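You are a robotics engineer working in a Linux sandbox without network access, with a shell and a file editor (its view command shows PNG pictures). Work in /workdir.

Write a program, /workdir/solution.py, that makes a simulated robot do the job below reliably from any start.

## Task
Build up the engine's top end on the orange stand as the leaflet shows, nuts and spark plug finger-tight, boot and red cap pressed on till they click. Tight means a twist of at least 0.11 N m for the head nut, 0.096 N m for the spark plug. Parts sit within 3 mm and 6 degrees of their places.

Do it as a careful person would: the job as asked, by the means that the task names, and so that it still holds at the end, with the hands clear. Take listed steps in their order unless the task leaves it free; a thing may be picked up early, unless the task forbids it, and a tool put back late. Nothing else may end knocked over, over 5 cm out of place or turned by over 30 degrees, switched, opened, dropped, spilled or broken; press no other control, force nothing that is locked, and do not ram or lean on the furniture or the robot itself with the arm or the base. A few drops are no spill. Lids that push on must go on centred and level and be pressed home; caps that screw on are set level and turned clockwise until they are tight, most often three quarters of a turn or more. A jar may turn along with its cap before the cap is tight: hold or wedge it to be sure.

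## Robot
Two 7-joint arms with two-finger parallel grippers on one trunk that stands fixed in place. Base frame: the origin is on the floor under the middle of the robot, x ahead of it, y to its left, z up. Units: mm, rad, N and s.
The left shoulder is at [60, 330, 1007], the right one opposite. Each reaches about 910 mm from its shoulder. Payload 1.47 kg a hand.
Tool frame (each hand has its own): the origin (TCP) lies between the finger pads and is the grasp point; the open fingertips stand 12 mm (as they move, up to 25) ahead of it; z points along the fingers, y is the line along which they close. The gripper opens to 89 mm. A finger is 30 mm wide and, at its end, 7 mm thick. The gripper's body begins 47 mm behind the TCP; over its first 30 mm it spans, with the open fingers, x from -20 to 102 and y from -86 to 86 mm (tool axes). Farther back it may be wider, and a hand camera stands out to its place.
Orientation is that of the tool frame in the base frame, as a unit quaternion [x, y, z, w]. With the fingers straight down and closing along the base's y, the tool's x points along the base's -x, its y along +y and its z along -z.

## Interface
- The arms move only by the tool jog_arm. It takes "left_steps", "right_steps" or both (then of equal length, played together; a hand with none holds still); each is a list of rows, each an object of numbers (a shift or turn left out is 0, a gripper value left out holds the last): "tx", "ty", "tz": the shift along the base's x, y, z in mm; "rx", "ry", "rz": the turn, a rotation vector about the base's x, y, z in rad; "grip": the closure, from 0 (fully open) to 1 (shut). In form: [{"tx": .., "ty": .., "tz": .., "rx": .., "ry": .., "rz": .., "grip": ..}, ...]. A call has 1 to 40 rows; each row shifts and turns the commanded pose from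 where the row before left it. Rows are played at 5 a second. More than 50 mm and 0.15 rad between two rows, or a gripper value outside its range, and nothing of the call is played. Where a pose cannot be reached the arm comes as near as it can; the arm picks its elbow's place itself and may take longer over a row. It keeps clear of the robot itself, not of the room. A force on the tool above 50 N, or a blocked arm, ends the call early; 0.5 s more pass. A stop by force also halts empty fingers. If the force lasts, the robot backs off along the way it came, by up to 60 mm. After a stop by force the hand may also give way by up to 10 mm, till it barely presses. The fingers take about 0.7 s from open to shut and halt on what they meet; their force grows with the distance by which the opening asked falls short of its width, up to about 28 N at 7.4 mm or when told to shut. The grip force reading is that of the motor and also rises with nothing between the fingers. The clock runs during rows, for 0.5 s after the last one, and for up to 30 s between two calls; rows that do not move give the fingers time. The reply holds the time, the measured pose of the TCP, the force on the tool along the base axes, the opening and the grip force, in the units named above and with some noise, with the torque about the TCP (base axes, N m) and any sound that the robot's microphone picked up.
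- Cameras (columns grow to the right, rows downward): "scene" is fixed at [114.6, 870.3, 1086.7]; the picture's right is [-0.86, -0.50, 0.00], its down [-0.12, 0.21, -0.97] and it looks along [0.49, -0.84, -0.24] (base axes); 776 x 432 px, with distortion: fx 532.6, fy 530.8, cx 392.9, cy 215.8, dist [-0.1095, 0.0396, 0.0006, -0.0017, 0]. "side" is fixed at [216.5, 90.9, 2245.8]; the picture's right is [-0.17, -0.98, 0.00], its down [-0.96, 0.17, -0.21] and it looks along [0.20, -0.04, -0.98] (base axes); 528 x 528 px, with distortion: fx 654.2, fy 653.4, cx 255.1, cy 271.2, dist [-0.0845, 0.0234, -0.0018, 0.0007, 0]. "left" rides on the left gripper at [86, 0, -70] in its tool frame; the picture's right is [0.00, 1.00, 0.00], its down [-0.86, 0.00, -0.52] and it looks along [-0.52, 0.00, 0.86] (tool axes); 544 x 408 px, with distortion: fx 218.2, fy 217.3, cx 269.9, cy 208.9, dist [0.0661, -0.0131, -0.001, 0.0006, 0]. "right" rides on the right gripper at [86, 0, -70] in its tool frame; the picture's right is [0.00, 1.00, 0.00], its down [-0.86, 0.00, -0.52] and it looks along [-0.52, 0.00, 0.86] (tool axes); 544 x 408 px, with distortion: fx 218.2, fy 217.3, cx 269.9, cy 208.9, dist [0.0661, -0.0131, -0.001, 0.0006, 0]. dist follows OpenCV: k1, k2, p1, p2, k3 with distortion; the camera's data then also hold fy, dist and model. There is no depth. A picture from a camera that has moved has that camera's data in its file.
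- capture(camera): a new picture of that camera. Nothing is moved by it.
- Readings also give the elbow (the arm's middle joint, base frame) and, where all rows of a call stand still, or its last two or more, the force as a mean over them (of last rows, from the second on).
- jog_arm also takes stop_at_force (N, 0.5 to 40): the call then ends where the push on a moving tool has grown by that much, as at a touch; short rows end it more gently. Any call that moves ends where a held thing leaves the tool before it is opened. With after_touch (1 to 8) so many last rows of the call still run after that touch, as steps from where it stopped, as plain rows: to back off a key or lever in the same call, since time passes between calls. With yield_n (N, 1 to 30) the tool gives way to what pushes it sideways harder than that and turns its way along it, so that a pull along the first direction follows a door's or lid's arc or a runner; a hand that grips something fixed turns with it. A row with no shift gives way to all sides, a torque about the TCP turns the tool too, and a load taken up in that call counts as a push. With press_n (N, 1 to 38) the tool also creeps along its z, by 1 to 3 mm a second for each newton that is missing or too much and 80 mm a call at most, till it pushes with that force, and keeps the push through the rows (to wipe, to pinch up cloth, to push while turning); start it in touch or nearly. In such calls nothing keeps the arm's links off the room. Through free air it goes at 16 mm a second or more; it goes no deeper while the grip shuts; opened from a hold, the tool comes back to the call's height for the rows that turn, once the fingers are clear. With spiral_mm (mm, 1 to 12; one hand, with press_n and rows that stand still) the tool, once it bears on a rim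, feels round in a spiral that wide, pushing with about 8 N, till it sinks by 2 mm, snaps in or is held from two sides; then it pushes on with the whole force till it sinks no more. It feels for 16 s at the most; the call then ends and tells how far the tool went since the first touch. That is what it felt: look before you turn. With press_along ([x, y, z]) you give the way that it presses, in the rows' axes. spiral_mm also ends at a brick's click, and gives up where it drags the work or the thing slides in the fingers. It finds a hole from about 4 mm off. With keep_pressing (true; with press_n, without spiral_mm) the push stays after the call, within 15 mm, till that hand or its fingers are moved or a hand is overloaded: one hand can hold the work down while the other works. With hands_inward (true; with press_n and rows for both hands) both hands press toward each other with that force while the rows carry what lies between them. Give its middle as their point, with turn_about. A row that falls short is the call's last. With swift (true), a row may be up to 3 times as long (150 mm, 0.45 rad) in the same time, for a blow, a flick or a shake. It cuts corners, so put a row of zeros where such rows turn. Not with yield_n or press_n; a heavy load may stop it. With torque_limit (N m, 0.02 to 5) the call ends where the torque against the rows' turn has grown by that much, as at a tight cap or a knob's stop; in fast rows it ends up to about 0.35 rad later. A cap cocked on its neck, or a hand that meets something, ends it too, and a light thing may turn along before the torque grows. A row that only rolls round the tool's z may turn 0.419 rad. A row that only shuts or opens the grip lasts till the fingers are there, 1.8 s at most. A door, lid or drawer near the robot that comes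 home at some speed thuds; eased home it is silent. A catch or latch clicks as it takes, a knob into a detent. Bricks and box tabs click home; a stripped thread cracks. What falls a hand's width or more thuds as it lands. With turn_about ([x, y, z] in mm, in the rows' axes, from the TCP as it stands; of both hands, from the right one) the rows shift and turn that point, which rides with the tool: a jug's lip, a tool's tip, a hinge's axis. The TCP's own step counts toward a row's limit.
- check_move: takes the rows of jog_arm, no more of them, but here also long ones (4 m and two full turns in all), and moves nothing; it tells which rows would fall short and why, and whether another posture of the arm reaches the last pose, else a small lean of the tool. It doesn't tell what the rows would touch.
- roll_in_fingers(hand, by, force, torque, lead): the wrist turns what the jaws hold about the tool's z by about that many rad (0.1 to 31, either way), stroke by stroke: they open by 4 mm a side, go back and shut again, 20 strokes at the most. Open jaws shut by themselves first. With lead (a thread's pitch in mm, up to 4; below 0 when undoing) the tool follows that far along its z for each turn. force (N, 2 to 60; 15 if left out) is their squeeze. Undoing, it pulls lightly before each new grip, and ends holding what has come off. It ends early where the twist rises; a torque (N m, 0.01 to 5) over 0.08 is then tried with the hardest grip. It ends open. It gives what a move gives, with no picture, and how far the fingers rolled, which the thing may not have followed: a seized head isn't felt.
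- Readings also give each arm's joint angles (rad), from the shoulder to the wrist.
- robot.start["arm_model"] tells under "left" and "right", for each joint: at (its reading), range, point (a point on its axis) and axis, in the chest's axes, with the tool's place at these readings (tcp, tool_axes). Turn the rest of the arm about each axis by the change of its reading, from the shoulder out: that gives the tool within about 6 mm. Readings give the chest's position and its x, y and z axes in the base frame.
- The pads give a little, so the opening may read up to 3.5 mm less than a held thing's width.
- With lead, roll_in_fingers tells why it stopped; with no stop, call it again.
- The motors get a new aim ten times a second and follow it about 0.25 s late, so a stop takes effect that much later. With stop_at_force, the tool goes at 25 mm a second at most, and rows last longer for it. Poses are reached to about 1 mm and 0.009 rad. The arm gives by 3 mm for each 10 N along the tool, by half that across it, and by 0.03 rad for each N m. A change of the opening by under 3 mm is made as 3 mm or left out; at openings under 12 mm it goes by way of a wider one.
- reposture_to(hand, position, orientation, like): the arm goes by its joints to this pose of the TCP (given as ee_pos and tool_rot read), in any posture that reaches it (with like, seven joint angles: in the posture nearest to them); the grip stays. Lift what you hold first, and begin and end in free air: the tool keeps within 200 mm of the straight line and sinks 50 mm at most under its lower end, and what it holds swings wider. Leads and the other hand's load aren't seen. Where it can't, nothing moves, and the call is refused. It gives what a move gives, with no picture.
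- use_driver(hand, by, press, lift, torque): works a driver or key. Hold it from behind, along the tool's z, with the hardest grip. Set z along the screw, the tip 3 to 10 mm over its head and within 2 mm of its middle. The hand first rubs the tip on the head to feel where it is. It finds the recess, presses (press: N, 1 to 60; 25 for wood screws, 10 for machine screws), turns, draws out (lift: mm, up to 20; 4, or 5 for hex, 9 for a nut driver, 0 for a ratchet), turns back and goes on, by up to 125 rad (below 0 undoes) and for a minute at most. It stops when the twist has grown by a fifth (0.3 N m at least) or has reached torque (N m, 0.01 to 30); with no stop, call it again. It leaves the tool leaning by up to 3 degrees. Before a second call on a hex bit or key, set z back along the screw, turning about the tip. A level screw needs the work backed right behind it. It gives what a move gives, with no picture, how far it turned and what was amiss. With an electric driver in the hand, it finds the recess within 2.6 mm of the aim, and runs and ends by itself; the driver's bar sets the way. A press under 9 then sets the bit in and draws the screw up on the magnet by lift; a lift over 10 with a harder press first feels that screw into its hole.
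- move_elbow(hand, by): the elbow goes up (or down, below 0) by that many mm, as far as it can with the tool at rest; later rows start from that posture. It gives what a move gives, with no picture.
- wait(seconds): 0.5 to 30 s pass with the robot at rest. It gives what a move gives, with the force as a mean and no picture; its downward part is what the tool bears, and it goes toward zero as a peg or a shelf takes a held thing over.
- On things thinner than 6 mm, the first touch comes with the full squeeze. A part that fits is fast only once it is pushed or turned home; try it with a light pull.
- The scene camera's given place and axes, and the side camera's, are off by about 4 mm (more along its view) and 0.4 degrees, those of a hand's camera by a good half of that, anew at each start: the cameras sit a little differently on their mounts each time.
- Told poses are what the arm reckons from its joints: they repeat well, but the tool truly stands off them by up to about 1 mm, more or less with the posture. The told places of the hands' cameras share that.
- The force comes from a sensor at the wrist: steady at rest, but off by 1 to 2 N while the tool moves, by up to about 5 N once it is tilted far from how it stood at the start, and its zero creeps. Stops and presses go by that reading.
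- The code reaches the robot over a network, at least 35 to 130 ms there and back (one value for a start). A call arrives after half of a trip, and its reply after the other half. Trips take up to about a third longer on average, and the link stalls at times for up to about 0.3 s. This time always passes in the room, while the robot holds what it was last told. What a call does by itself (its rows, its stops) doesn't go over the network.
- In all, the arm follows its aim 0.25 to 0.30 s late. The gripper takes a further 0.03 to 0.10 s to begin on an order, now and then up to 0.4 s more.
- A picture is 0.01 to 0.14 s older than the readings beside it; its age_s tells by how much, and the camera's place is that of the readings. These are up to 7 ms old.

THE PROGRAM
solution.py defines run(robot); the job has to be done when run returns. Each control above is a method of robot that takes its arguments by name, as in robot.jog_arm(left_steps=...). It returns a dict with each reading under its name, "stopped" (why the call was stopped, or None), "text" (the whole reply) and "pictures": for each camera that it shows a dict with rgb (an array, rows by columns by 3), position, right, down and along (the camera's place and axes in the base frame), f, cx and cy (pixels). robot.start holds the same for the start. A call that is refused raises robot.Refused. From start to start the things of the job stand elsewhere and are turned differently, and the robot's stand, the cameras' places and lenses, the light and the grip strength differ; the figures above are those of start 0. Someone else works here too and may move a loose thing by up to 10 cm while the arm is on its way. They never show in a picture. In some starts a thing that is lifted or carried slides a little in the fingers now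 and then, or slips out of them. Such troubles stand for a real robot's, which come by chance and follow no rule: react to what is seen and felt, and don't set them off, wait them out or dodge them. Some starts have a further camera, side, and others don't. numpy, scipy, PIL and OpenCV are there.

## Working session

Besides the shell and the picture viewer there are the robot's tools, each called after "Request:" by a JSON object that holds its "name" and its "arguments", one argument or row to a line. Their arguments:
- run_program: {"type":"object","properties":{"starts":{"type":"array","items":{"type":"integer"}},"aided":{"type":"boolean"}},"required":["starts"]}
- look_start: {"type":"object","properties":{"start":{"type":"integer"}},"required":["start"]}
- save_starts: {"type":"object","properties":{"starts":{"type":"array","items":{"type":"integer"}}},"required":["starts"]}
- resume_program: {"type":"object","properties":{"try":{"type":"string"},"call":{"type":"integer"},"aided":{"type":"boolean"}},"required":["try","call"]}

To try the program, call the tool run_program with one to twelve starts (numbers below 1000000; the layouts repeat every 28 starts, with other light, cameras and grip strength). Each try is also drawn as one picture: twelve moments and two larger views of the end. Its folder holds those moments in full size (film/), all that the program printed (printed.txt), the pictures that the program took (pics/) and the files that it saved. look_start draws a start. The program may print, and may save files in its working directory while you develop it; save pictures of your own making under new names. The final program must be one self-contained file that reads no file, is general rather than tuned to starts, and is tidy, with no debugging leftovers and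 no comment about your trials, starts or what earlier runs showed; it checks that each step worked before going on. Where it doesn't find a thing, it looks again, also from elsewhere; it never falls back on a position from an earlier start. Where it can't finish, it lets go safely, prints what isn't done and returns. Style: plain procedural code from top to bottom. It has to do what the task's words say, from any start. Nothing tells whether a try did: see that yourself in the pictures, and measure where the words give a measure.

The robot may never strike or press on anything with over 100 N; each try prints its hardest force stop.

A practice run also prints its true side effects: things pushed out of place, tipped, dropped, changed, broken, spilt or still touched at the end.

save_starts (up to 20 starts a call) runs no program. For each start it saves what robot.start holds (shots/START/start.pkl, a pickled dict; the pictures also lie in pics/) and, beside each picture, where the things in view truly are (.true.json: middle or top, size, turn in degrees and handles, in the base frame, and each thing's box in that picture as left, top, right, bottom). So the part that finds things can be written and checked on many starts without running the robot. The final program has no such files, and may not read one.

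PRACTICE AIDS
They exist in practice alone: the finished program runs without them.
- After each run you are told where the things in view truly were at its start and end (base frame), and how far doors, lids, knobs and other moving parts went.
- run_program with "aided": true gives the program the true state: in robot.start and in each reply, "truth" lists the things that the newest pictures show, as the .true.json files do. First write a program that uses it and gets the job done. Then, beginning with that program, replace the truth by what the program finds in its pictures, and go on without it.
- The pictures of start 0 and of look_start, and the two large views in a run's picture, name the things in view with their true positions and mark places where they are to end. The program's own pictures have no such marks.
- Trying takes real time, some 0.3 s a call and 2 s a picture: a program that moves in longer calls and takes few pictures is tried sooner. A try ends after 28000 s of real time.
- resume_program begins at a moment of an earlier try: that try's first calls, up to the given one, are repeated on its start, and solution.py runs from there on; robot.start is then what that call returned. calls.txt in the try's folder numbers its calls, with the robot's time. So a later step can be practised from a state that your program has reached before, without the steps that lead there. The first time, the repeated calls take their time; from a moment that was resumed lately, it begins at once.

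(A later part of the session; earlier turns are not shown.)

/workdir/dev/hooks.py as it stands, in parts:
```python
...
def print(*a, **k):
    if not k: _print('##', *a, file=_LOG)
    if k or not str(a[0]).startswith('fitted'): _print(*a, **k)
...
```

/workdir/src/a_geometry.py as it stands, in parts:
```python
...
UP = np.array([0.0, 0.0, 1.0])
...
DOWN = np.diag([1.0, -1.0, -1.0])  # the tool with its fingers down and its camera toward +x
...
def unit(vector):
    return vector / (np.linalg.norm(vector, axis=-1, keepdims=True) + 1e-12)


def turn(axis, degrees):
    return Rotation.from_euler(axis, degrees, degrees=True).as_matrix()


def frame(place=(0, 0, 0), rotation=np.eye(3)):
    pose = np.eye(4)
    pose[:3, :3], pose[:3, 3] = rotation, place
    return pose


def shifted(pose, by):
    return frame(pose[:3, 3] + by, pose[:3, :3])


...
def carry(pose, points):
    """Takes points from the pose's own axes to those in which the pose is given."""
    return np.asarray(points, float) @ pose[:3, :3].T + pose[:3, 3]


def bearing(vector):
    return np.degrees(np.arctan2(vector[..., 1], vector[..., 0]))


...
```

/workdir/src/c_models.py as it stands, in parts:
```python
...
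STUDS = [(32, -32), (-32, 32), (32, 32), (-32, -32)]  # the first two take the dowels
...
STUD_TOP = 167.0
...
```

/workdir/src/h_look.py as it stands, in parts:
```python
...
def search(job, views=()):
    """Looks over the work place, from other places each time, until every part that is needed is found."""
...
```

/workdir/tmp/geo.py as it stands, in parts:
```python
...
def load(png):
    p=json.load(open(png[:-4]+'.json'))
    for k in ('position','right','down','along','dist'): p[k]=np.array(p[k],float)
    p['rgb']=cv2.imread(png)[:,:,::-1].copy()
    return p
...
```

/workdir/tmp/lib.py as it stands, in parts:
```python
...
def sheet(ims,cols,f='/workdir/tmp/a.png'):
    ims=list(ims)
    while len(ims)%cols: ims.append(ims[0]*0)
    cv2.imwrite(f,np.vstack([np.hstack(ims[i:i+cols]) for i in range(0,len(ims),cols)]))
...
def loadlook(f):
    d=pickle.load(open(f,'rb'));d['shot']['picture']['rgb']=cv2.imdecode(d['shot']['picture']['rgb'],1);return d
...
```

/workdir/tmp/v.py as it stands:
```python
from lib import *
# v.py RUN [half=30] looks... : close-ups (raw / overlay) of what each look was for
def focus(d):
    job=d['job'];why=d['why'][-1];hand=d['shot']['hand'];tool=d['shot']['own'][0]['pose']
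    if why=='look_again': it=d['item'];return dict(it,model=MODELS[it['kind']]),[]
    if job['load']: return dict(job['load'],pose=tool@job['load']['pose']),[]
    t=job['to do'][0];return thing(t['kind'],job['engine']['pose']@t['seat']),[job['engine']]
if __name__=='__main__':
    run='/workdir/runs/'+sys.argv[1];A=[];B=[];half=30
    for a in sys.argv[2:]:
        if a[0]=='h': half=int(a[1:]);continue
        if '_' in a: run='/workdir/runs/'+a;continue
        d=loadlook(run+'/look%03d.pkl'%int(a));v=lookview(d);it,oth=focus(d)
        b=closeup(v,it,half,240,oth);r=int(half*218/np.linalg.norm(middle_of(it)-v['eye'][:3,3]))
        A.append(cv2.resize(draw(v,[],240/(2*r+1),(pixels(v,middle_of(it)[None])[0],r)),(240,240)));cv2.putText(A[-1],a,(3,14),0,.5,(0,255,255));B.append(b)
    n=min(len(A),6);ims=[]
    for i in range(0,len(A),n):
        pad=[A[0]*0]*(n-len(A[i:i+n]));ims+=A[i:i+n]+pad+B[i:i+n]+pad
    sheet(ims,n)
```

```bash
cd /workdir/tmp; W=190 ./lg 046_start161 "STEP 5" | head -40; sed -n '/STEP 6/,/search/p' ../runs/046_start161/log.txt | cut -c1-260 | head -70; python v.py 046_start166 h14 38 39 40 h70 046_start160 45 46 47
```

```text
 STEP 5 dowel t 523.4 real 959
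 plan dowel None
#66 again dowel 0.62 [371.9 275.7 745.6] az9.1 tilt90.0 d [-0.3 0.5 1.]
 plan dowel None
#67 again dowel 0.65 [371.8 276. 745.6] az10.7 tilt90.0 d [-0.1 0.3 0.]
#68 again dowel 0.50 [371.8 275.6 745.6] az-168.5 tilt90.0 d [0. -0.4 -0.]
#69 load 0.51/0.56/0.17 d [0.2 -0.1 0.2] a0.3 [595.3 0.4 922.5]
 lower to 871.1 drop 22.1
 .552 r j6 [577.3 -5.2 892.8] ln90 tw-13 F [-0.2, -0.3, 0.2] Mz 0.03 op 11.7 stops so far: 1, the hardest at 50 N
 lowered True
#70 seen dowel ['0.65/0.29', '0.62/0.16'] [0. 0. 0.] az0.0 tilt0.0
## fitted: dowel
 STEP 6 dowel t 554.3 real 1004
 plan dowel None
 MAKE_ROOM
 SET_ASIDE
 plan dowel None
 plan dowel None
 plan dowel None
#71 again dowel 0.31 [454.4 -423.3 745.6] az17.1 tilt90.0 d [-0.3 -0.9 0.9]
 plan dowel None
 MAKE_ROOM
 SET_ASIDE
## the fingers didn't get hold of the dowel; trying again
 plan dowel None
 MAKE_ROOM
 SET_ASIDE
 SHORT right hand would fall short: row 1 (row 1: joint 6, 7 at its end (1 is at the shoulder); short by 20.0 mm and 0.017 rad; another posture of the arm reaches the last pose) [456.3 -430.
 SHORT right hand would fall short: row 2 (row 2: joint 6, 7 at its end (1 is at the shoulder); short by 12.0 mm and 0.0 rad; another posture of the arm reaches the last pose) [456.3 -430.9 
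 SHORT right hand would fall short: row 3 (row 3: joint 6, 7 at its end (1 is at the shoulder); short by 11.0 mm and 0.0 rad; another posture of the arm reaches the last pose) [456.3 -430.9 
 UNTANGLE
 SHORT right hand would fall short: row 1, 2 (row 1: joint 6, 7 at its end (1 is at the shoulder); short by 95.0 mm and 0.0 rad; another posture of the arm reaches the last pose) [486.8 -425
 SHORT right hand would fall short: row 2 (row 2: joint 6, 7 at its end (1 is at the shoulder); short by 130.0 mm and 0.0 rad; another posture of the arm reaches the last pose) [486.8 -425.3
 SHORT right hand would fall short: row 2, 3 (row 2: joint 6, 7 at its end (1 is at the shoulder); short by 14.0 mm and 0.0 rad; another posture of the arm reaches the last pose) [486.8 -425
## the dowel isn't where it was seen; trying again
 search {'dowel': 1}
## stopped: no dowel can be found
## not done: dowel, head gasket, head, washer, washer, washer, washer, nut, nut, nut, nut, plug, boot
 STEP 6 dowel t 554.3 real 1004
  plan dowel None
  MAKE_ROOM
   SET_ASIDE
    plan dowel None
    plan dowel None
    plan dowel None
   .559 r j15 [ 392.5 -417.7  807.3] ln31 tw8 F [0.0, -0.2, 0.3] Mz 0.02 op 88.4 J [-1.2 -1.1  1.1] stops so far: 1, the hardest at 50 N
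    look 71 ['look_again']
   again dowel 0.31 [ 454.4 -423.3  745.6] az17.1 tilt90.0 d [-0.3 -0.9  0.9] 
  plan dowel None
  MAKE_ROOM
   SET_ASIDE
    plan dowel right c4.1 [ 458.  -434.8  768.8] op30 w16
    plan dowel left c2.2 [ 472.  -166.   774.7] op26 w12
    .564 r j14 [ 457.6 -434.9  829. ] ln0 tw-58 F [-0.1, -0.2, 0.2] Mz 0.01 op 29.9 J [-1.7 -1.7  3.1] stops so far: 1, the hardest at 50 N
     look 72 ['look_again']
    again dowel 0.35 [ 455.  -425.1  745.6] az18.7 tilt90.0 d [ 0.5 -1.8 -0. ] 
    plan dowel right c3.8 [ 457.  -431.1  767.9] op30 w16
    .565 r j2 [ 457.3 -430.9  829.2] ln8 tw-57 F [0.0, 0.0, 0.1] Mz -0.01 op 29.9 J [-1.8 -1.7  3.1] stops so far: 1, the hardest at 50 N
    .568 r j10 [ 457.3 -431.   792.6] ln8 tw-57 F [0.0, -0.1, 0.3] Mz -0.01 op 29.9 J [-1.8 -1.5  3.1] stops so far: 1, the hardest at 50 N
     look 73 ['look_again']
    again dowel 0.25 [ 454.7 -424.9  745.6] az14.8 tilt90.0 d [-0.2  0.2  0. ] 
    plan dowel right c3.7 [ 456.3 -430.9  767.8] op30 w16
    .569 r j1 [ 455.8 -431.   790.3] ln7 tw-59 F [0.2, 0.0, 0.0] Mz 0.01 op 29.9 J [-1.7 -1.6  3.1] stops so far: 1, the hardest at 50 N
    .570 r j1 [ 454.6 -430.9  790.4] ln8 tw-60 F [0.1, 0.0, 0.4] Mz 0.01 op 29.9 J [-1.7 -1.6  3.1] stops so far: 1, the hardest at 50 N
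    .571 r j1 [ 453.7 -432.3  790.5] ln7 tw-60 F [0.2, 0.1, -0.1] Mz -0.01 op 29.9 J [-1.7 -1.6  3.1] stops so far: 1, the hardest at 50 N
    .572 r j1 [ 453.8 -432.3  789.5] ln7 tw-60 F [0.2, -0.1, 0.3] Mz 0.0 op 29.9 J [-1.7 -1.6  3.1] right hand out of reach, approached as far as the arm can: row 1 (row 1: joint 6, 7 at its end (1 is at the shoulder); short by 3.0 mm and 0.017 rad) | stops so
    .573 r j6 [ 453.9 -432.4  768.4] ln8 tw-60 F [0.1, -0.3, 0.6] Mz 0.0 op 29.9 J [-1.7 -1.6  3.1] stops so far: 1, the hardest at 50 N
    .575 r j1 [ 453.9 -432.3  768. ] ln8 tw-60 F [0.1, -0.1, 0.1] Mz 0.0 op 0.0 J [-1.7 -1.6  3.1] stops so far: 1, the hardest at 50 N
    .578 r j5 [ 452.8 -432.1  808.1] ln7 tw-60 F [0.2, -0.2, 0.0] Mz 0.0 op 29.9 J [-1.7 -1.7  3.1] stops so far: 1, the hardest at 50 N
## the fingers didn't get hold of the dowel; trying again
  plan dowel None
  MAKE_ROOM
   SET_ASIDE
    plan dowel right c4.7 [ 456.3 -430.9  767.8] op30 w16
    plan dowel left c4.5 [ 466.  -283.8  776.5] op26 w12
    SHORT right hand would fall short: row 1 (row 1: joint 6, 7 at its end (1 is at the shoulder); short by 20.0 mm and 0.017 rad; another posture of the arm reaches the last pose) [ 456.3 -430.9  767.8] az-75.2 tilt172.5
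    SHORT right hand would fall short: row 2 (row 2: joint 6, 7 at its end (1 is at the shoulder); short by 12.0 mm and 0.0 rad; another posture of the arm reaches the last pose) [ 456.3 -430.9  767.8] az-75.2 tilt172.5
    SHORT right hand would fall short: row 3 (row 3: joint 6, 7 at its end (1 is at the shoulder); short by 11.0 mm and 0.0 rad; another posture of the arm reaches the last pose) [ 456.3 -430.9  767.8] az-75.2 tilt172.5
    UNTANGLE
     .581 r j2 [ 451.7 -433.3  817.1] ln7 tw-59 F [0.2, -0.1, 0.1] Mz 0.01 op 29.9 J [-1.7 -1.7  3.1] right hand out of reach, approached as far as the arm can: row 1 (row 1: joint 6, 7 at its end (1 is at the shoulder); short by 10.0 mm and 0.0 rad) | stops s
     SHORT right hand would fall short: row 1, 2 (row 1: joint 6, 7 at its end (1 is at the shoulder); short by 95.0 mm and 0.0 rad; another posture of the arm reaches the last pose) [ 486.8 -425.3 1027.1] az-74.3 tilt172.5
     SHORT right hand would fall short: row 2 (row 2: joint 6, 7 at its end (1 is at the shoulder); short by 130.0 mm and 0.0 rad; another posture of the arm reaches the last pose) [ 486.8 -425.3 1027.1] az-74.3 tilt172.5
     SHORT right hand would fall short: row 2, 3 (row 2: joint 6, 7 at its end (1 is at the shoulder); short by 14.0 mm and 0.0 rad; another posture of the arm reaches the last pose) [ 486.8 -425.3 1027.1] az-74.3 tilt172.5
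     .586 r r0 [ 389.5 -399.8 1026.7] ln0 tw12 F [0.4, -0.1, 0.1] Mz 0.0 op 29.9 J [-0.5  1.5  0.3] stops so far: 1, the hardest at 50 N
    .589 r j14 [ 457.3 -431.4  828. ] ln8 tw-61 F [0.2, -0.1, 0.2] Mz 0.0 op 29.9 J [-0.2  0.8  1.1] stops so far: 1, the hardest at 50 N
     look 74 ['look_again']
## the dowel isn't where it was seen; trying again
  search {'dowel': 1}
```

View /workdir/tmp/a.png

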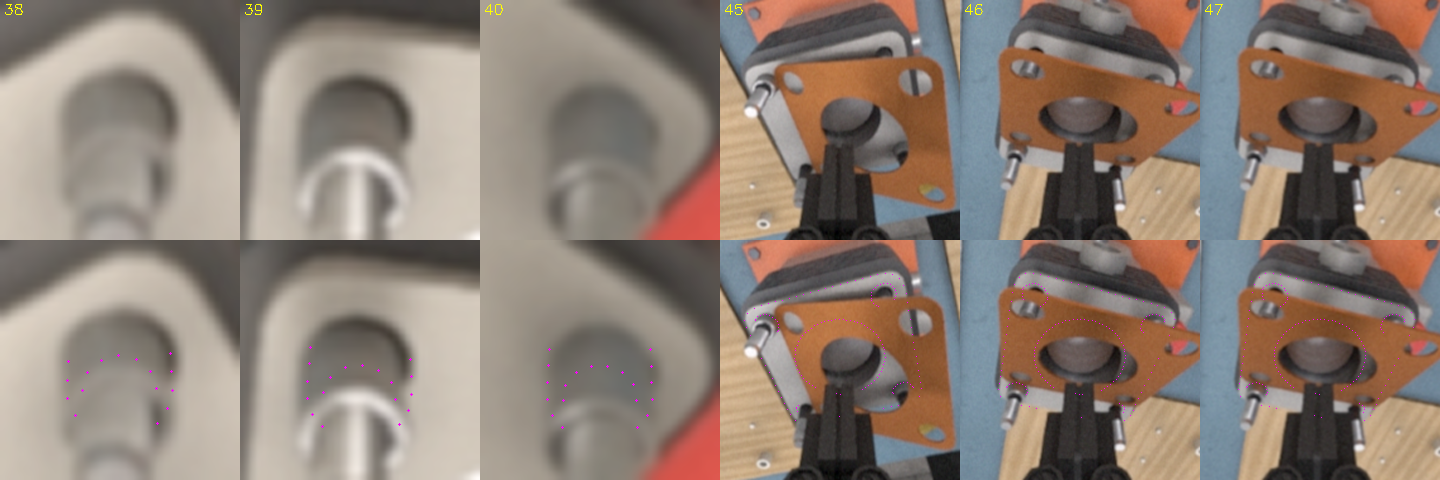

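```bash
cd /workdir/tmp; W=190 ./lg 046_start170 "STEP 0" | head -60; W=190 ./lg 046_start162 | grep -n -B3 -A3 "fell short"; grep -n -B6 -A6 "above 50\|50 N" ../runs/046_start162/log.txt | cut -c1-260 | head -40
```

```text
 STEP 0 cap t 100.2 real 235
#14 again cap 0.96 [431.1 333.2 753.2] az179.2 tilt21.2 d [-0.3 0.5 -1.4]
#15 again cap 0.92 [431.1 333.1 753.2] az179.7 tilt21.1 d [-0. -0.1 0.]
 .119 l j22 [544.1 134.5 856.7] ln16 tw-83 F [0.1, -0.3, -0.3] Mz -0.01 op 0.0 @16: the held thing left the tool
## the cap slipped out of the fingers; trying again
 search {'cap': 1}
 plan cap None
 MAKE_ROOM
 SET_ASIDE
 plan cap None
 plan cap None
 plan cap None
 plan cap None
 plan cap None
 plan cap None
 plan cap None
 plan cap None
 plan cap None
 plan cap None
 plan cap None
 plan cap None
 plan cap None
 plan cap None
 plan cap None
 plan cap None
 plan cap None
 plan cap None
 plan cap None
 plan cap None
 plan cap None
 plan cap None
 plan cap None
 plan cap None
 LAY_DOWN
 .205 r j6 [458.3 372. 774.3] ln61 tw-1 F [2.2, -1.3, 0.9] Mz 0.3 op 30.8 @6: FORCE
 .206 r j2 [458.3 372.1 774.3] ln61 tw-1 F [2.4, -0.8, 1.1] Mz 0.3 op 30.8 @2: FORCE
 plan cap None
 MAKE_ROOM
 SET_ASIDE
 plan cap None
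 plan cap None
 plan cap None
 plan cap None
 plan cap None
 plan cap None
 plan cap None
 plan cap None
 plan cap None
 plan cap None
 plan cap None
 plan cap None
 plan cap None
 plan cap None
 plan cap None
 plan cap None
 plan cap None
 plan cap None
 plan cap None
 plan cap None
 plan cap None
5- UNTANGLE
6-#14 load 0.77/0.80/0.79 d [-0.4 -0. -0.5] a0.3 [624.6 176.3 836.4]
7- .108 l j1 [635.1 179. 852.5] ln4 tw22 F [-3.8, 1.4, -1.9] Mz 0.0 op 30.8 stops so far: 1, the hardest at 55 N | @1: the force on the tool passed its limit at 55 N (the readings are from aft
8:## the arm fell short of its pose; trying again
9- LAY_DOWN
10- .115 l j6 [484.5 558.7 775.4] ln22 tw-26 F [0.2, -0.1, 0.4] Mz 0.01 op 30.8 stops so far: 1, the hardest at 55 N | @6: FORCE
11-#15 again cap 0.92 [479.5 558.8 754.3] az179.3 tilt28.0 d [-1.8 -0.2 1.2]
```

```bash
cd /workdir/tmp; sed -n '/SURVEY/,/STEP 0/p' ../runs/046_start161/log.txt | cut -c1-150 | head -30; grep -n -B14 -A12 "stopped on its way" ../runs/046_start161/log.txt | cut -c1-330 | head -50; echo; grep -n -B16 -A3 "passed its limit" ../runs/046_start162/log.txt | cut -c1-330 | head -40
```

```text
 SURVEY [634.4  25.6 739.6] az-101.0 tilt0.0 265.1
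    barrel 0.71 [612.1 221.5 778.2] az-90.0 tilt0.3
    head 0.50 [ 576.  -161.1  761.2] az-92.8 tilt0.1
    base gasket 0.66 [572.1 375.2 755.6] az101.4 tilt8.1
    head gasket 0.82 [ 480.6 -384.5  747.7] az104.5 tilt11.2
    cap 0.85 [400.1 373.9 754.5] az0.1 tilt0.0
    boot 0.79 [519.3 203.1 757.9] az33.9 tilt89.0
    nut 0.91 [ 415.1 -147.5  752.8] az-21.1 tilt89.6
    nut 0.89 [429.5  51.5 746.9] az3.5 tilt90.9
    nut 0.84 [ 615.5 -342.5  754.1] az121.2 tilt90.7
    nut 0.77 [ 590.9 -248.6  754.2] az149.3 tilt75.4
    plug 0.62 [399.9 188.9 756.7] az-58.6 tilt90.7
    washer 0.92 [ 509.5 -135.2  756.8] az0.0 tilt1.6
    washer 0.89 [ 503.2 -255.2  756.2] az0.0 tilt0.5
    washer 0.77 [ 506.6 -194.9  756.1] az0.0 tilt0.1
    washer 0.75 [650.1 629.6 747.3] az119.9 tilt70.9
    dowel 0.39 [372.2 275.2 744.6] az-139.7 tilt83.1
    dowel 0.30 [484.7 239.  756. ] az-0.0 tilt0.0
    dowel 0.28 [422.5 121.8 745.5] az88.9 tilt86.5
    dowel 0.27 [ 454.8 -422.5  744.8] az11.9 tilt90.9
 STEP 0 cap t 265.1 real 585
120-  .301 l j9 [409.6 373.3 834.2] ln0 tw-7 F [0.2, 0.0, 0.2] Mz 0.0 op 45.2 J [ 0.2  0.7 -0.2] 
121-   look 42 ['look_again']
122-  again cap 0.58 [399.9 373.5 755.4] az-0.0 tilt0.0 d [-0.2 -0.3  0.9] 
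123-  plan cap left c1.8 [408.9 373.5 774.4] op45 w31
124-  .302 l j1 [408.8 373.6 834.3] ln0 tw-7 F [0.2, -0.1, 0.4] Mz 0.0 op 45.2 J [ 0.2  0.7 -0.3] 
125-  .304 l j9 [408.4 374.1 798.2] ln0 tw-7 F [0.3, 0.0, 0.2] Mz -0.01 op 45.2 J [ 0.1  0.5 -0.2] 
126-   look 43 ['look_again']
127-  again cap 0.51 [400.3 373.4 755.4] az-0.9 tilt0.0 d [ 0.4 -0.2 -0. ] 
128-  plan cap left c1.8 [409.3 373.3 774.4] op45 w31
129-  .306 l j1 [409.7 373.  796.2] ln0 tw-8 F [0.2, 0.0, 0.2] Mz 0.0 op 45.2 J [ 0.1  0.5 -0.2] 
130-  .308 l j6 [410.  373.  774.8] ln0 tw-8 F [-0.1, 0.1, 0.2] Mz 0.0 op 45.2 J [-0.   0.4 -0.1] 
131-  .309 l j1 [409.9 372.9 774.6] ln0 tw-8 F [0.0, 0.3, 0.4] Mz 0.0 op 30.7 J [-0.   0.4 -0.1] 
132-  .310 l j4 [409.9 372.7 821.1] ln0 tw-8 F [0.5, 0.3, 0.0] Mz 0.0 op 30.7 J [ 0.2  0.6 -0.2] 
133-  .314 l j15 [572.2  38.1 860.7] ln0 tw19 F [0.3, 0.3, 0.6] Mz -0.01 op 30.7 J [-0.5  1.   0.6] stops so far: 1, the hardest at 50 N | stopped in row 15 (left hand): the force on the tool passed its limit at 50 N (the readings are from after the stop)
134:## the arm was stopped on its way; trying again
135-  LAY_DOWN
136-   .318 l j14 [410.3 373.2 799.8] ln0 tw-7 F [0.3, 0.0, 0.1] Mz 0.0 op 30.7 J [ 0.1  0.5 -0.2] stops so far: 1, the hardest at 50 N
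137-   .319 l j1 [409.8 372.9 794.9] ln0 tw-8 F [0.2, 0.0, 0.5] Mz 0.0 op 30.7 J [ 0.1  0.5 -0.2] stops so far: 1, the hardest at 50 N
138-   .321 l j6 [410.3 372.8 773.9] ln0 tw-8 F [1.0, 0.1, 1.3] Mz -0.01 op 30.7 J [-0.   0.4 -0.1] stops so far: 1, the hardest at 50 N
139-   .323 l j6 [409.9 372.7 812.7] ln0 tw-8 F [0.2, -0.1, 0.2] Mz 0.0 op 37.7 J [ 0.1  0.6 -0.2] stops so far: 1, the hardest at 50 N
140-  plan cap left c1.8 [409.1 375.4 774.4] op45 w31
141-  .325 l j6 [409.1 375.3 834.8] ln0 tw7 F [0.2, 0.3, 0.0] Mz 0.0 op 44.7 J [ 0.2  0.7 -0. ] stops so far: 1, the hardest at 50 N
142-   look 44 ['look_again']
143-  again cap 0.78 [400.3 373.  755.4] az-1.8 tilt0.0 d [-0.1 -0.2  0.1] 
144-  plan cap left c1.8 [409.  375.  774.4] op45 w31
145-  .326 l j1 [409.1 375.3 834.7] ln0 tw6 F [0.1, 0.3, 0.3] Mz 0.0 op 44.7 J [ 0.2  0.7 -0. ] stops so far: 1, the hardest at 50 N
146-  .329 l j10 [409.5 375.  799. ] ln0 tw6 F [0.2, 0.2, 0.5] Mz 0.0 op 44.7 J [0.1 0.5 0. ] stops so far: 1, the hardest at 50 N

62-  plan cap left c2.5 [484.4 558.8 775.5] op45 w31
63-  .88 l j4 [484.9 559.1 797.9] ln23 tw-26 F [0.2, -0.3, 0.2] Mz 0.01 op 44.4 J [ 0.6  0.1 -1. ] 
64-  .90 l j6 [484.5 559.  775.4] ln22 tw-26 F [0.2, 0.0, 0.4] Mz 0.0 op 44.4 J [ 0.6  0.1 -1.1] 
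65-  .91 l j1 [484.  559.1 775.2] ln22 tw-26 F [0.1, 0.0, 0.3] Mz 0.0 op 30.8 J [ 0.6  0.1 -1.1] 
66-  .92 l j4 [483.5 558.9 821. ] ln22 tw-26 F [0.2, 0.0, 0.2] Mz 0.0 op 30.8 J [ 0.5  0.2 -1. ] 
67-  .96 l j15 [635.6 178.7 857.9] ln3 tw22 F [-6.5, 1.7, 11.6] Mz -0.06 op 30.8 J [-0.3  0.9  0.6] 
68-  UNTANGLE
69-   .97 l j2 [634.6 179.6 903.1] ln2 tw22 F [0.0, 0.1, 0.1] Mz 0.0 op 30.8 J [-0.2  1.   0.5] 
70-   .100 l j11 [ 486.3  374.6 1026.9] ln3 tw1 F [0.1, 0.2, 0.0] Mz 0.0 op 30.8 J [ 0.1  1.2 -0. ] 
71-   .102 l r0 [ 389.4  400.3 1027. ] ln0 tw-12 F [0.1, -0.1, -0.1] Mz 0.0 op 30.8 J [-0.2  1.3  0. ] 
72-  .105 l j14 [634.8 178.  856.4] ln3 tw22 F [-7.8, 1.3, 12.2] Mz -0.17 op 30.8 J [0.2 0.9 0.3] 
73-  look 14 ['line_up']
74-  load 0.77/0.80/0.79 d [-0.4 -0.  -0.5] a0.3 [624.6 176.3 836.4] 
75-  engine 0.83 0.65 [695.  187.1 738.8] az-82.9 tilt0.0 raw [695.2 187.3 739.9] az-82.9 tilt0.2
76-  .106 l j1 [635.2 178.  856.1] ln4 tw22 F [-13.0, 2.9, 23.7] Mz -0.11 op 30.8 J [0.2 0.9 0.3] 
77-  .107 l j1 [635.8 178.1 856.2] ln4 tw22 F [-18.2, 3.0, 36.5] Mz 0.2 op 30.8 J [0.2 0.9 0.3] 
78:  .108 l j1 [635.1 179.  852.5] ln4 tw22 F [-3.8, 1.4, -1.9] Mz 0.0 op 30.8 J [0.2 0.9 0.3] stops so far: 1, the hardest at 55 N | stopped in row 1 (left hand): the force on the tool passed its limit at 55 N (the readings are from after the stop)
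79-  .109 l j1 [634.8 179.2 852.7] ln3 tw22 F [-8.1, 2.5, 6.9] Mz -0.03 op 30.8 J [0.2 0.9 0.3] stops so far: 1, the hardest at 55 N
80-## the arm fell short of its pose; trying again
81-  LAY_DOWN
```

```bash
cd /workdir/tmp; cat lib.py; sed -n '/slipped/,$p' ../runs/046_start170/log.txt | grep -v "^ *\.[0-9]" | grep -v "plan cap None" | grep -v "sweep" | cut -c1-170 | head -80
```

```text
import sys,glob,json,pickle,time
sys.path.insert(0,'/workdir/tmp')
for _f in sorted(glob.glob('/workdir/src/[a-z]_*.py')): exec(compile(open(_f).read(),_f,'exec'))
import geo,truth as TR
np.set_printoptions(precision=2,suppress=True,linewidth=200)
def toolpose(st,h): return frame(st[h+'_ee_pos'],Rotation.from_quat(st[h+'_tool_rot']).as_matrix())
def survey_views(s,pat='runs/012_start%d/pics/0*%s.png'):
    st=geo.start(s);V=[]
    for h in HANDS:
        P=[geo.load(f) for f in sorted(glob.glob('/workdir/'+pat%(s,h)))]
        told=np.linalg.inv(toolpose(st,h))@told_eye(st['pictures'][h])
        m=true_mount(P,told,88.8);cast=np.median([colour_cast(p['rgb']) for p in P[1:]],0)
        for p in P[1:]:
            tool=told_eye(p)@np.linalg.inv(told)
            v=make_view(p,tool@m,cast,[thing('hand',tool,model(finger_solids(88.8)))]);v['rgb']=p['rgb'];v['fix']=np.linalg.inv(told)@m;V.append(v)
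    return V
def draw(view,items,scale=1,box=None,others=()):
    im=view['rgb'][:,:,::-1];o=np.zeros(2)
    if box is not None:
        c,r=box;im=cv2.getRectSubPix(np.ascontiguousarray(im),(2*r+1,2*r+1),(float(c[0]),float(c[1])));o=np.array(c)-r
    im=cv2.resize(im,None,fx=scale,fy=scale,interpolation=cv2.INTER_CUBIC);im=(255*(im/255.)**.8).astype(np.uint8)
    for it in items:
        if not it['model']['edges']: 
            for b in it['model']['solids']: cv2.polylines(im,[cv2.convexHull(((pixels(view,carry(it['pose'],b['corners']))-o+.5)*scale-.5).round().astype(np.int32))],True,(255,255,0),1)
            continue
        p=edge_points(view,it['model'],it['pose'],others)[0]
        for u in (pixels(view,carry(it['pose'],p))-o+.5)*scale-.5: cv2.circle(im,tuple(u.round().astype(int).tolist()),1 if scale>2.5 else 0,(255,0,255),-1)
    return im
def closeup(view,it,half,out=260,others=()):
    m=middle_of(it);r=int(half*218/np.linalg.norm(m-view['eye'][:3,3]))
    im=draw(view,[it],out/(2*r+1),(pixels(view,m[None])[0],r),others);return cv2.resize(im,(out,out))
def sheet(ims,cols,f='/workdir/tmp/a.png'):
    ims=list(ims)
    while len(ims)%cols: ims.append(ims[0]*0)
    cv2.imwrite(f,np.vstack([np.hstack(ims[i:i+cols]) for i in range(0,len(ims),cols)]))
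NAMES={'barrel':'cylinder barrel','head':'cylinder head','base gasket':'base gasket','head gasket':'head gasket','nut':'head nut','washer':'copper washer','dowel':'hollow dowel','plug':'spark plug','boot':'plug boot','cap':'filler cap'}
def views_from(s,files):
    st=geo.start(s%28 if s<28 else s%28);M={};V=[]
    for h in HANDS:
        P=[geo.load(f) for f in sorted(glob.glob('/workdir/runs/012_start%d/pics/0*%s.png'%(s,h)))]
        told=np.linalg.inv(toolpose(st,h))@told_eye(st['pictures'][h]);M[h]=told,true_mount(P,told,88.8),np.median([colour_cast(p['rgb']) for p in P[1:]],0)
    for f in files:
        p=geo.load(f);told,m,cast=M['left' if 'left' in f.split('/')[-1] else 'right'];tool=told_eye(p)@np.linalg.inv(told)
        v=make_view(p,tool@m,cast,[thing('hand',tool,model(finger_solids(88.8)))]);v['rgb']=p['rgb'];v['f']=f;V.append(v)
    return V
def loadlook(f):
    d=pickle.load(open(f,'rb'));d['shot']['picture']['rgb']=cv2.imdecode(d['shot']['picture']['rgb'],1);return d
def lookview(d,job=None):
    v=view_of(job or d['job'],d['shot']);v['rgb']=d['shot']['picture']['rgb'];return v
def relink(job):
    job.setdefault("tried",[])
    job["floor"]=free_space(job,job["boards"])["bare"]
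    for k in job['parts']: k['model']=MODELS[k['kind']];k['views']=[]
    return job
def worldof(s):
    f=[f for f in sorted(glob.glob('/workdir/runs/0*_start*/world.pkl')) if int(f.split('start')[1].split('/')[0])%28==s][-1]
    return relink(pickle.load(open(f,'rb'))),f[:-9]
def compare(s,job):
    T=TR.things(s);e,a=TR.engine(s);p=job['engine']['pose'];L=['%d E%s a%.1f'%(s,(p[:3,3]-np.r_[e,740]).round(1),wrapped(bearing(p[:3,0])-np.degrees(a)))]
    for it in job['parts']:
        k=it['kind'];m=middle_of(it)+(it['pose'][:3,0]*6 if k=='barrel' else 0);c=[t for t in T if t['name']==NAMES.get(k,k)];t=min(c,key=lambda t:np.linalg.norm(t['centre']-m)) if c else None
        tilt=np.degrees(np.arccos(it['pose'][2,2]));x=''
        if t and np.linalg.norm(m-t['centre'])<15:
            d=m-t['centre'];da=wrapped(bearing(it['pose'][:3,2])-t['yaw']+90) if k=='nut' else wrapped(bearing(it['pose'][:3,0])-t['yaw'])
            da={'barrel':da,'nut':da,'head':wrapped(2*da)/2}.get(k,wrapped(4*da)/4 if 'gask' in k else 0)
            if np.abs(d).max()>2.5: x+=' d%s'%d.round()
            if abs(tilt-t['tilt'])>6: x+=' t%d/%d'%(tilt,t['tilt'])
            if abs(da)>5: x+=' a%d'%da
        elif k in('dowel','washer','barrel','head','base gasket','head gasket'): x+=' FALSE%s'%m.round()
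        elif k in('plug','boot','nut') and abs(tilt-90)>12: x+=' t%d'%tilt
        if x or it['score']<.4: L.append('%s %d%s'%(k,100*it['score'],x))
    L+=['%s%s'%(c['kind'],(c['model']['corners'].min(0)[:2]-e).round()) for c in job['clutter'] if c['kind']=='leaflet']+['boards %d'%len(job['boards'])]+['LACK '+k for k in WANTED if lacking(job,k)]
    print(' | '.join(L))
## the cap slipped out of the fingers; trying again
  search {'cap': 1}
  MAKE_ROOM
   SET_ASIDE
    plan cap right c7.0 [506.6 157.8 770.9] op45 w31
    plan cap right c7.0 [506.6 157.8 770.9] op45 w31
    plan cap right c7.2 [506.6 157.8 770.9] op45 w31
    plan cap right c7.2 [506.6 157.8 770.9] op45 w31
    plan cap right c7.2 [506.6 157.8 770.9] op45 w31
    plan cap right c7.2 [506.6 157.8 770.9] op45 w31
    plan cap right c7.5 [506.6 157.8 770.9] op45 w31
    plan cap right c7.5 [506.6 157.8 770.9] op45 w31
    plan cap right c7.5 [506.6 157.8 770.9] op45 w31
    plan cap right c7.5 [506.6 157.8 770.9] op45 w31
    plan cap right c7.6 [506.6 157.8 770.9] op45 w31
    plan cap right c7.7 [506.6 157.8 770.9] op45 w31
    plan cap right c7.0 [506.6 157.8 770.9] op45 w31
    plan cap right c7.0 [506.6 157.8 770.9] op45 w31
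    plan cap right c7.1 [506.6 157.8 770.9] op45 w31
    plan cap right c7.1 [506.6 157.8 770.9] op45 w31
    plan cap right c7.2 [506.6 157.8 770.9] op45 w31
    plan cap right c7.2 [506.6 157.8 770.9] op45 w31
    plan cap right c7.2 [506.6 157.8 770.9] op45 w31
    plan cap right c7.2 [506.6 157.8 770.9] op45 w31
    plan cap right c7.3 [506.6 157.8 770.9] op45 w31
    plan cap right c7.3 [506.6 157.8 770.9] op45 w31
    plan cap right c7.5 [506.6 157.8 770.9] op45 w31
    plan cap right c7.6 [506.6 157.8 770.9] op45 w31
    plan cap right c7.0 [506.6 157.8 770.9] op45 w31
     look 26 ['look_again']
    again cap 0.97 [513.1 157.4 748.3] az-2.4 tilt178.4 d [ 0.2 -0.4  0.8] 
    plan cap right c6.5 [506.8 157.7 770.9] op45 w31
     look 27 ['look_again']
    again cap 0.96 [512.7 157.3 748.6] az-2.1 tilt178.2 d [-0.5 -0.1  0.2] 
    plan cap right c6.5 [506.4 157.7 771.1] op45 w31
    LAY_DOWN
  MAKE_ROOM
   SET_ASIDE
    plan cap left c0.1 [470.1 392.2 784.6] op45 w31
    plan cap left c0.1 [470.1 392.2 782.6] op45 w31
    plan cap left c0.1 [470.1 392.2 782.6] op45 w31
    plan cap left c0.1 [470.1 392.2 782.6] op45 w31
    plan cap left c0.1 [470.1 392.2 784.6] op45 w31
    plan cap left c0.1 [470.1 392.2 782.6] op45 w31
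    plan cap left c0.1 [470.1 392.2 782.6] op45 w31
    plan cap left c0.1 [470.1 392.2 784.6] op45 w31
    plan cap left c0.1 [470.1 392.2 784.6] op45 w31
    plan cap left c0.1 [470.1 392.2 784.6] op45 w31
    plan cap left c0.1 [470.1 392.2 784.6] op45 w31
    plan cap left c0.1 [470.1 392.2 784.6] op45 w31
    plan cap left c0.1 [470.1 392.2 784.6] op45 w31
    plan cap left c0.1 [470.1 392.2 784.6] op45 w31
    plan cap left c0.1 [470.1 392.2 784.6] op45 w31
    plan cap left c0.1 [470.1 392.2 782.6] op45 w31
    plan cap left c0.1 [470.1 392.2 784.6] op45 w31
    plan cap left c0.1 [470.1 392.2 782.6] op45 w31
    plan cap left c0.1 [470.1 392.2 782.6] op45 w31
    plan cap left c0.1 [470.1 392.2 784.6] op45 w31
    plan cap left c0.1 [470.1 392.2 782.6] op45 w31
    plan cap left c0.1 [470.1 392.2 784.6] op45 w31
    plan cap left c0.1 [470.1 392.2 782.6] op45 w31
    plan cap left c0.1 [470.1 392.2 784.6] op45 w31
    plan cap left c0.1 [470.1 392.2 784.6] op45 w31
     look 28 ['look_again']
    again cap 0.98 [467.  393.1 766.9] az58.8 tilt85.7 d [-3.   1.1  2.9] 
    plan cap left c0.1 [467.1 393.3 785.5] op45 w31
     look 29 ['look_again']
    again cap 0.90 [466.  392.4 764.5] az58.6 tilt85.0 d [-1.  -0.8 -2.4] 
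    plan cap left c0.0 [466.1 392.6 785.1] op45 w31
    LAY_DOWN
  MAKE_ROOM
   SET_ASIDE
    plan cap left c0.0 [470.2 331.  784.6] op45 w31
    plan cap left c0.0 [470.2 331.  784.6] op45 w31
    plan cap left c0.0 [470.2 331.  782.6] op45 w31
    plan cap left c0.0 [470.2 331.  782.6] op45 w31
    plan cap left c0.0 [470.2 331.  782.6] op45 w31
    plan cap left c0.0 [470.2 331.  782.6] op45 w31
    plan cap left c0.0 [470.2 331.  782.6] op45 w31
    plan cap left c0.0 [470.2 331.  782.6] op45 w31
```

```bash
cd /workdir/tmp; cat > m1.py <<'EOF'
from lib import *
d=loadlook('/workdir/runs/046_start162/look014.pkl');job=d['job'];n=job['now'];T=d['shot']['own'][0]['pose']
F=np.array(n['left_ft_force']);M=np.array(n['left_moment'])*1000;print(F,M)
R=T[:3,:3];f=F@R;m=M@R;p=np.cross(f,m)/(f@f)
print('line',[p+unit(f)*t for t in (0,20,40,60,80,100)])
for s in STUDS: print('stud in tool',carry(np.linalg.inv(T)@job['engine']['pose'],(*s,STUD_TOP)))
W=pickle.load(open('/workdir/runs/046_start161/step00.pkl','rb'))
sh=W['shoulders']['left'];pl=np.array([572.2,38.1,860.7]);T=frame(pl,turn('z',bearing(pl-sh)+19)@DOWN)
for s in STUDS: print('161 stud in tool',carry(np.linalg.inv(T)@W['engine']['pose'],(*s,STUD_TOP)))
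EOF
python m1.py; grep -n "lower to" -B4 ../runs/046_start162/log.txt | head -8 | cut -c1-200; grep -n "lower to" -B4 ../runs/046_start161/log.txt | head -8 | cut -c1-200; sed -n '1,/SURVEY/p' ../runs/046_start161/log.txt | grep -v "^ *\.[0-9]" | grep -v sweep | head; python - <<'EOF'
import sys;sys.path.insert(0,'/workdir/tmp')
from lib import *
ims=[]
for k in (2,3,6,7,9,40):
    d=loadlook('/workdir/runs/046_start161/look%03d.pkl'%k);ims.append(d['shot']['picture']['rgb'][:,:,::-1])
sheet(ims,3)
EOF
```

```text
[-7.8  1.3 12.2] [-150. -700. -170.]
line [array([ 38.49,  20.42, -24.28]), array([ 29.02,  17.58, -41.67]), array([ 19.55,  14.75, -59.06]), array([ 10.08,  11.92, -76.45]), array([  0.61,   9.09, -93.83]), array([  -8.86,    6.26, -111.22])]
stud in tool [ 32.1   31.81 -47.14]
stud in tool [ 96.18 -32.07 -44.88]
stud in tool [ 96.    31.92 -43.63]
stud in tool [ 32.28 -32.18 -48.39]
161 stud in tool [ 31.28  32.65 -45.95]
161 stud in tool [ 95.61 -31.03 -45.95]
161 stud in tool [ 95.28  32.97 -45.95]
161 stud in tool [ 31.61 -31.35 -45.95]
105-  .138 l j1 [624.7 178.7 848. ] ln25 tw22 F [0.1, 0.0, 0.2] Mz 0.01 op 30.8 J [-0.2  0.3  0.6] stops so far: 1, the hardest at 55 N
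106-  .139 l j1 [624.5 177.7 849.1] ln25 tw22 F [0.2, 0.1, 0.1] Mz 0.0 op 30.8 J [-0.2  0.3  0.6] stops so far: 1, the hardest at 55 N
107-  .140 l j1 [625.  178.6 847.8] ln25 tw23 F [0.2, 0.0, 0.1] Mz 0.0 op 30.8 J [-0.2  0.3  0.6] stops so far: 1, the hardest at 55 N
108-  .141 l j1 [624.3 177.9 847.9] ln25 tw22 F [0.2, 0.0, 0.3] Mz 0.0 op 30.8 J [-0.2  0.3  0.6] stops so far: 1, the hardest at 55 N
109:  lower to 831.7
--
134-  look 21 ['line_up']
135-  load 0.35/0.36/0.21 d [-0.2 -0.1 -0.2] a0.3 [667.6 150.6 922.3] 
189-  .387 r j1 [564.8  39.5 848.8] ln23 tw-47 F [-0.1, -0.1, 0.0] Mz 0.01 op 30.7 J [-0.2  0.6  1.1] stops so far: 1, the hardest at 50 N
190-  .388 r j1 [565.9  38.9 849.8] ln23 tw-47 F [-0.2, 0.1, 0.2] Mz 0.0 op 30.7 J [-0.2  0.6  1.1] stops so far: 1, the hardest at 50 N
191-  .388 r j1 [564.7  39.6 848.9] ln23 tw-47 F [-0.4, -0.3, 0.0] Mz 0.02 op 30.7 J [-0.2  0.6  1.1] stops so far: 1, the hardest at 50 N
192-  .389 r j1 [566.   39.2 848.8] ln23 tw-47 F [-0.2, 0.1, 0.2] Mz 0.0 op 30.7 J [-0.2  0.6  1.1] stops so far: 1, the hardest at 50 N
193:  lower to 832.4
--
220-  look 52 ['line_up']
221-  load 0.26/0.41/0.24 d [-0.  -0.2 -0.8] a2.3 [596.9   1.  923.8] 
  look 1 ['find_stand']
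  board error -0.4 740.0765082035842
  search {'dowel': 1}
 SURVEY [634.4  25.6 739.6] az-101.0 tilt0.0 265.1
```

View /workdir/tmp/a.png

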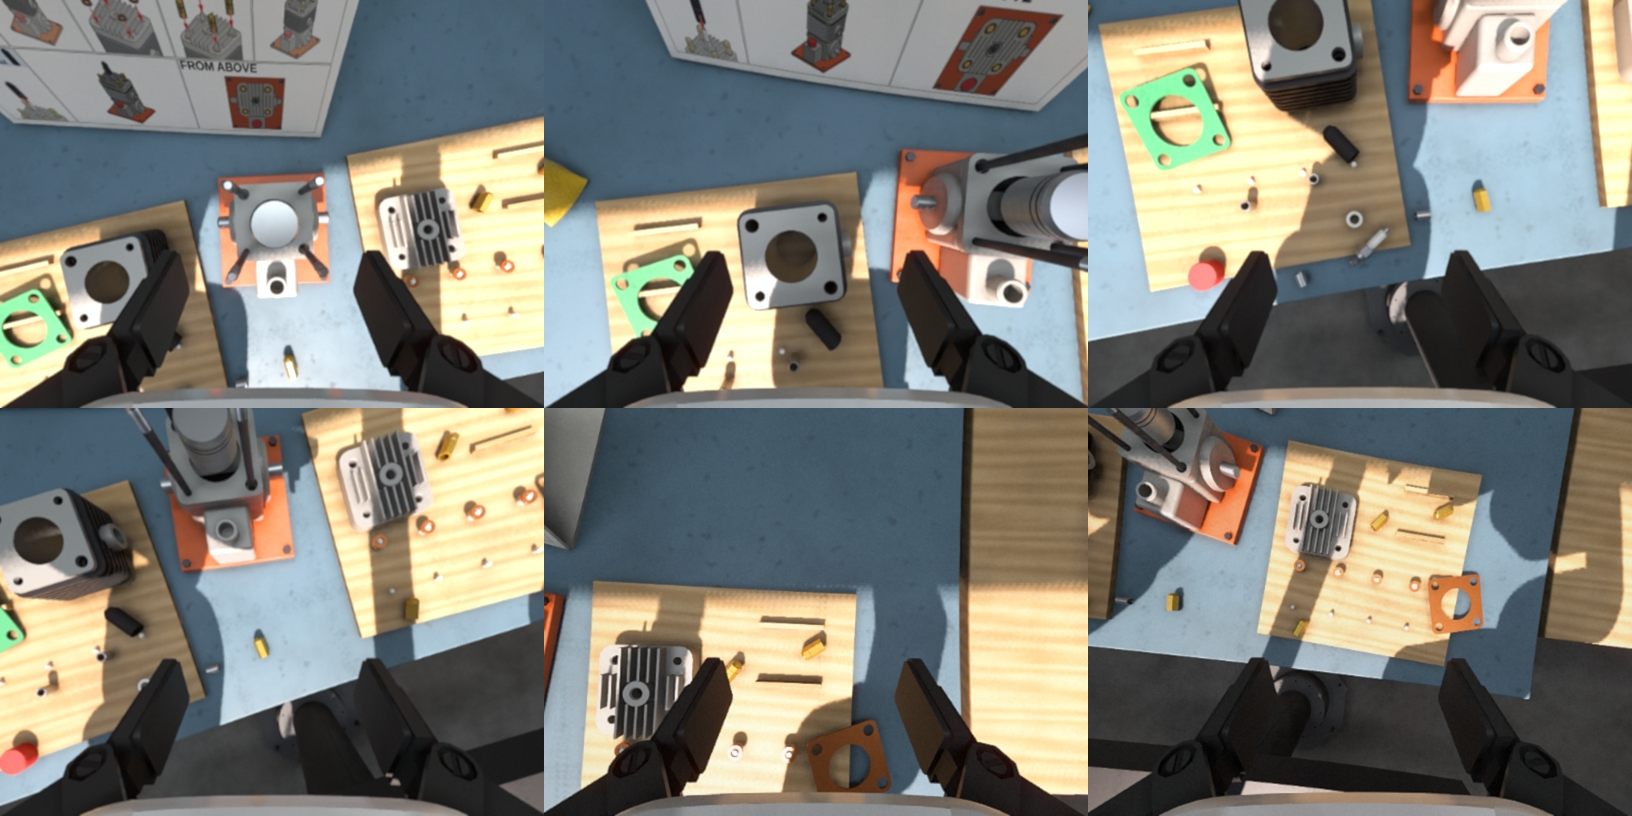

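```bash
cd /workdir/tmp; cat > m2.py <<'EOF'
from lib import *
import re
out=[]
for run in sorted(glob.glob('/workdir/runs/0[234]*_start*')):
    try: L=open(run+'/log.txt').read()
    except: continue
    m=re.search(r'STEP 0 cap(.*?)fitted: cap',L,re.S)
    if not m: continue
    ls=re.findall(r'look (\d+) \[.line_up',m.group(1))
    if not ls: continue
    try: d=pickle.load(open(run+'/look%03d.pkl'%int(ls[-1]),'rb'))
    except: continue
    T=shifted(d['shot']['own'][0]['pose'],-18.7*UP);E=d['job']['engine']['pose']
    P=np.array([carry(np.linalg.inv(T)@E,(*s,z)) for s in STUDS for z in range(167,120,-2)])
    P=P[(P[:,2]<-44)&(P[:,0]>0)&(np.abs(P[:,1])<55)]
    if len(P):
        near=P[P[:,0]<62];far=P[P[:,0]>=62]
        out.append((near[:,0].min() if len(near) else 99,run[-12:],near[near[:,0].argmin()].round() if len(near) else '',near[near[:,2].argmin()].round() if len(near) else '',far[np.abs(far[:,1]).argmin()].round() if len(far) else '',round(np.degrees(np.arccos(-T[2,2]))),'lim' in m.group(1)))
for o in sorted(out,key=lambda o:o[0])[:45]: print(*o[1:])
print(len(out))
EOF
python m2.py; grep -l "passed its limit" ../runs/0[234]*/log.txt
```

```text
033_start134 [ 35. -32. -45.] [ 37. -32. -73.] [100.  32. -45.] 3 False
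/024_start67 [ 37. -32. -44.] [ 38. -32. -76.] [101.  32. -45.] 0 False
033_start133 [ 37. -33. -44.] [ 40.  31. -74.] [104.  31. -69.] 5 False
027_start112 [ 40. -32. -77.] [ 40. -32. -77.] [105.  31. -45.] 0 False
046_start168 [ 40. -33. -76.] [ 41.  31. -76.] [105.  31. -77.] 0 False
/023_start39 [ 41. -32. -45.] [ 41. -32. -77.] [105.  31. -44.] 0 False
027_start123 [ 41.  32. -44.] [ 41.  32. -76.] [105. -32. -46.] 0 False
033_start132 [ 41. -32. -45.] [ 41. -32. -77.] [105.  31. -45.] 0 False
046_start163 [ 41.  32. -45.] [ 41.  32. -77.] [105.  32. -76.] 0 False
038_start146 [ 41. -32. -45.] [ 41.  32. -78.] [105.  31. -77.] 1 False
038_start141 [ 41. -32. -45.] [ 41.  31. -77.] [105.  31. -77.] 0 False
033_start127 [ 41.  32. -46.] [ 41. -32. -78.] [105.  32. -46.] 0 False
046_start169 [ 41. -33. -46.] [ 42.  31. -78.] [106.  31. -77.] 0 False
027_start119 [ 41.  32. -46.] [ 41.  32. -78.] [106. -32. -45.] 0 False
027_start113 [ 42.  33. -46.] [ 42. -31. -78.] [106. -31. -78.] 0 False
033_start131 [ 42.  32. -45.] [ 42. -32. -77.] [106. -32. -77.] 0 False
/024_start57 [ 42. -32. -45.] [ 43.  32. -78.] [107.  31. -77.] 0 False
033_start124 [ 48. -32. -45.] [ 51.  32. -73.] [115.  31. -66.] 6 False
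038_start140 [ 48.  32. -45.] [ 52.  32. -73.] [113. -32. -44.] 6 False
/024_start51 [ 49.  32. -46.] [ 52.  32. -71.] [115.  32. -64.] 7 False
038_start147 [ 50. -32. -44.] [ 54.  32. -72.] [117.  32. -64.] 7 False
033_start130 [ 52.  33. -46.] [ 56. -31. -69.] [119. -31. -60.] 9 False
033_start126 [ 53.  32. -44.] [ 57. -32. -68.] [120. -32. -57.] 10 False
046_start160 [ 54.  33. -46.] [ 58.  33. -69.] [122. -31. -57.] 11 False
038_start137 [ 56.  32. -45.] [ 61. -32. -59.]  19 False
033_start135 [ 58.  33. -45.] [ 62.  33. -62.] [125. -31. -50.] 14 True
027_start118 [ 59. -49. -45.] [ 61. -49. -47.]  34 False
046_start161 [ 61.  32. -46.] [ 62.  32. -47.] [ 64. -32. -53.] 23 True
033_start128   [ 65. -42. -48.] 29 False
046_start162   [ 63.  32. -45.] 25 True
046_start165   [ 64. -32. -45.] 23 False
31
../runs/031_start114/log.txt
../runs/032_start113/log.txt
../runs/032_start114/log.txt
../runs/032_start116/log.txt
../runs/033_start135/log.txt
../runs/042_start159/log.txt
../runs/046_start161/log.txt
../runs/046_start162/log.txt
```

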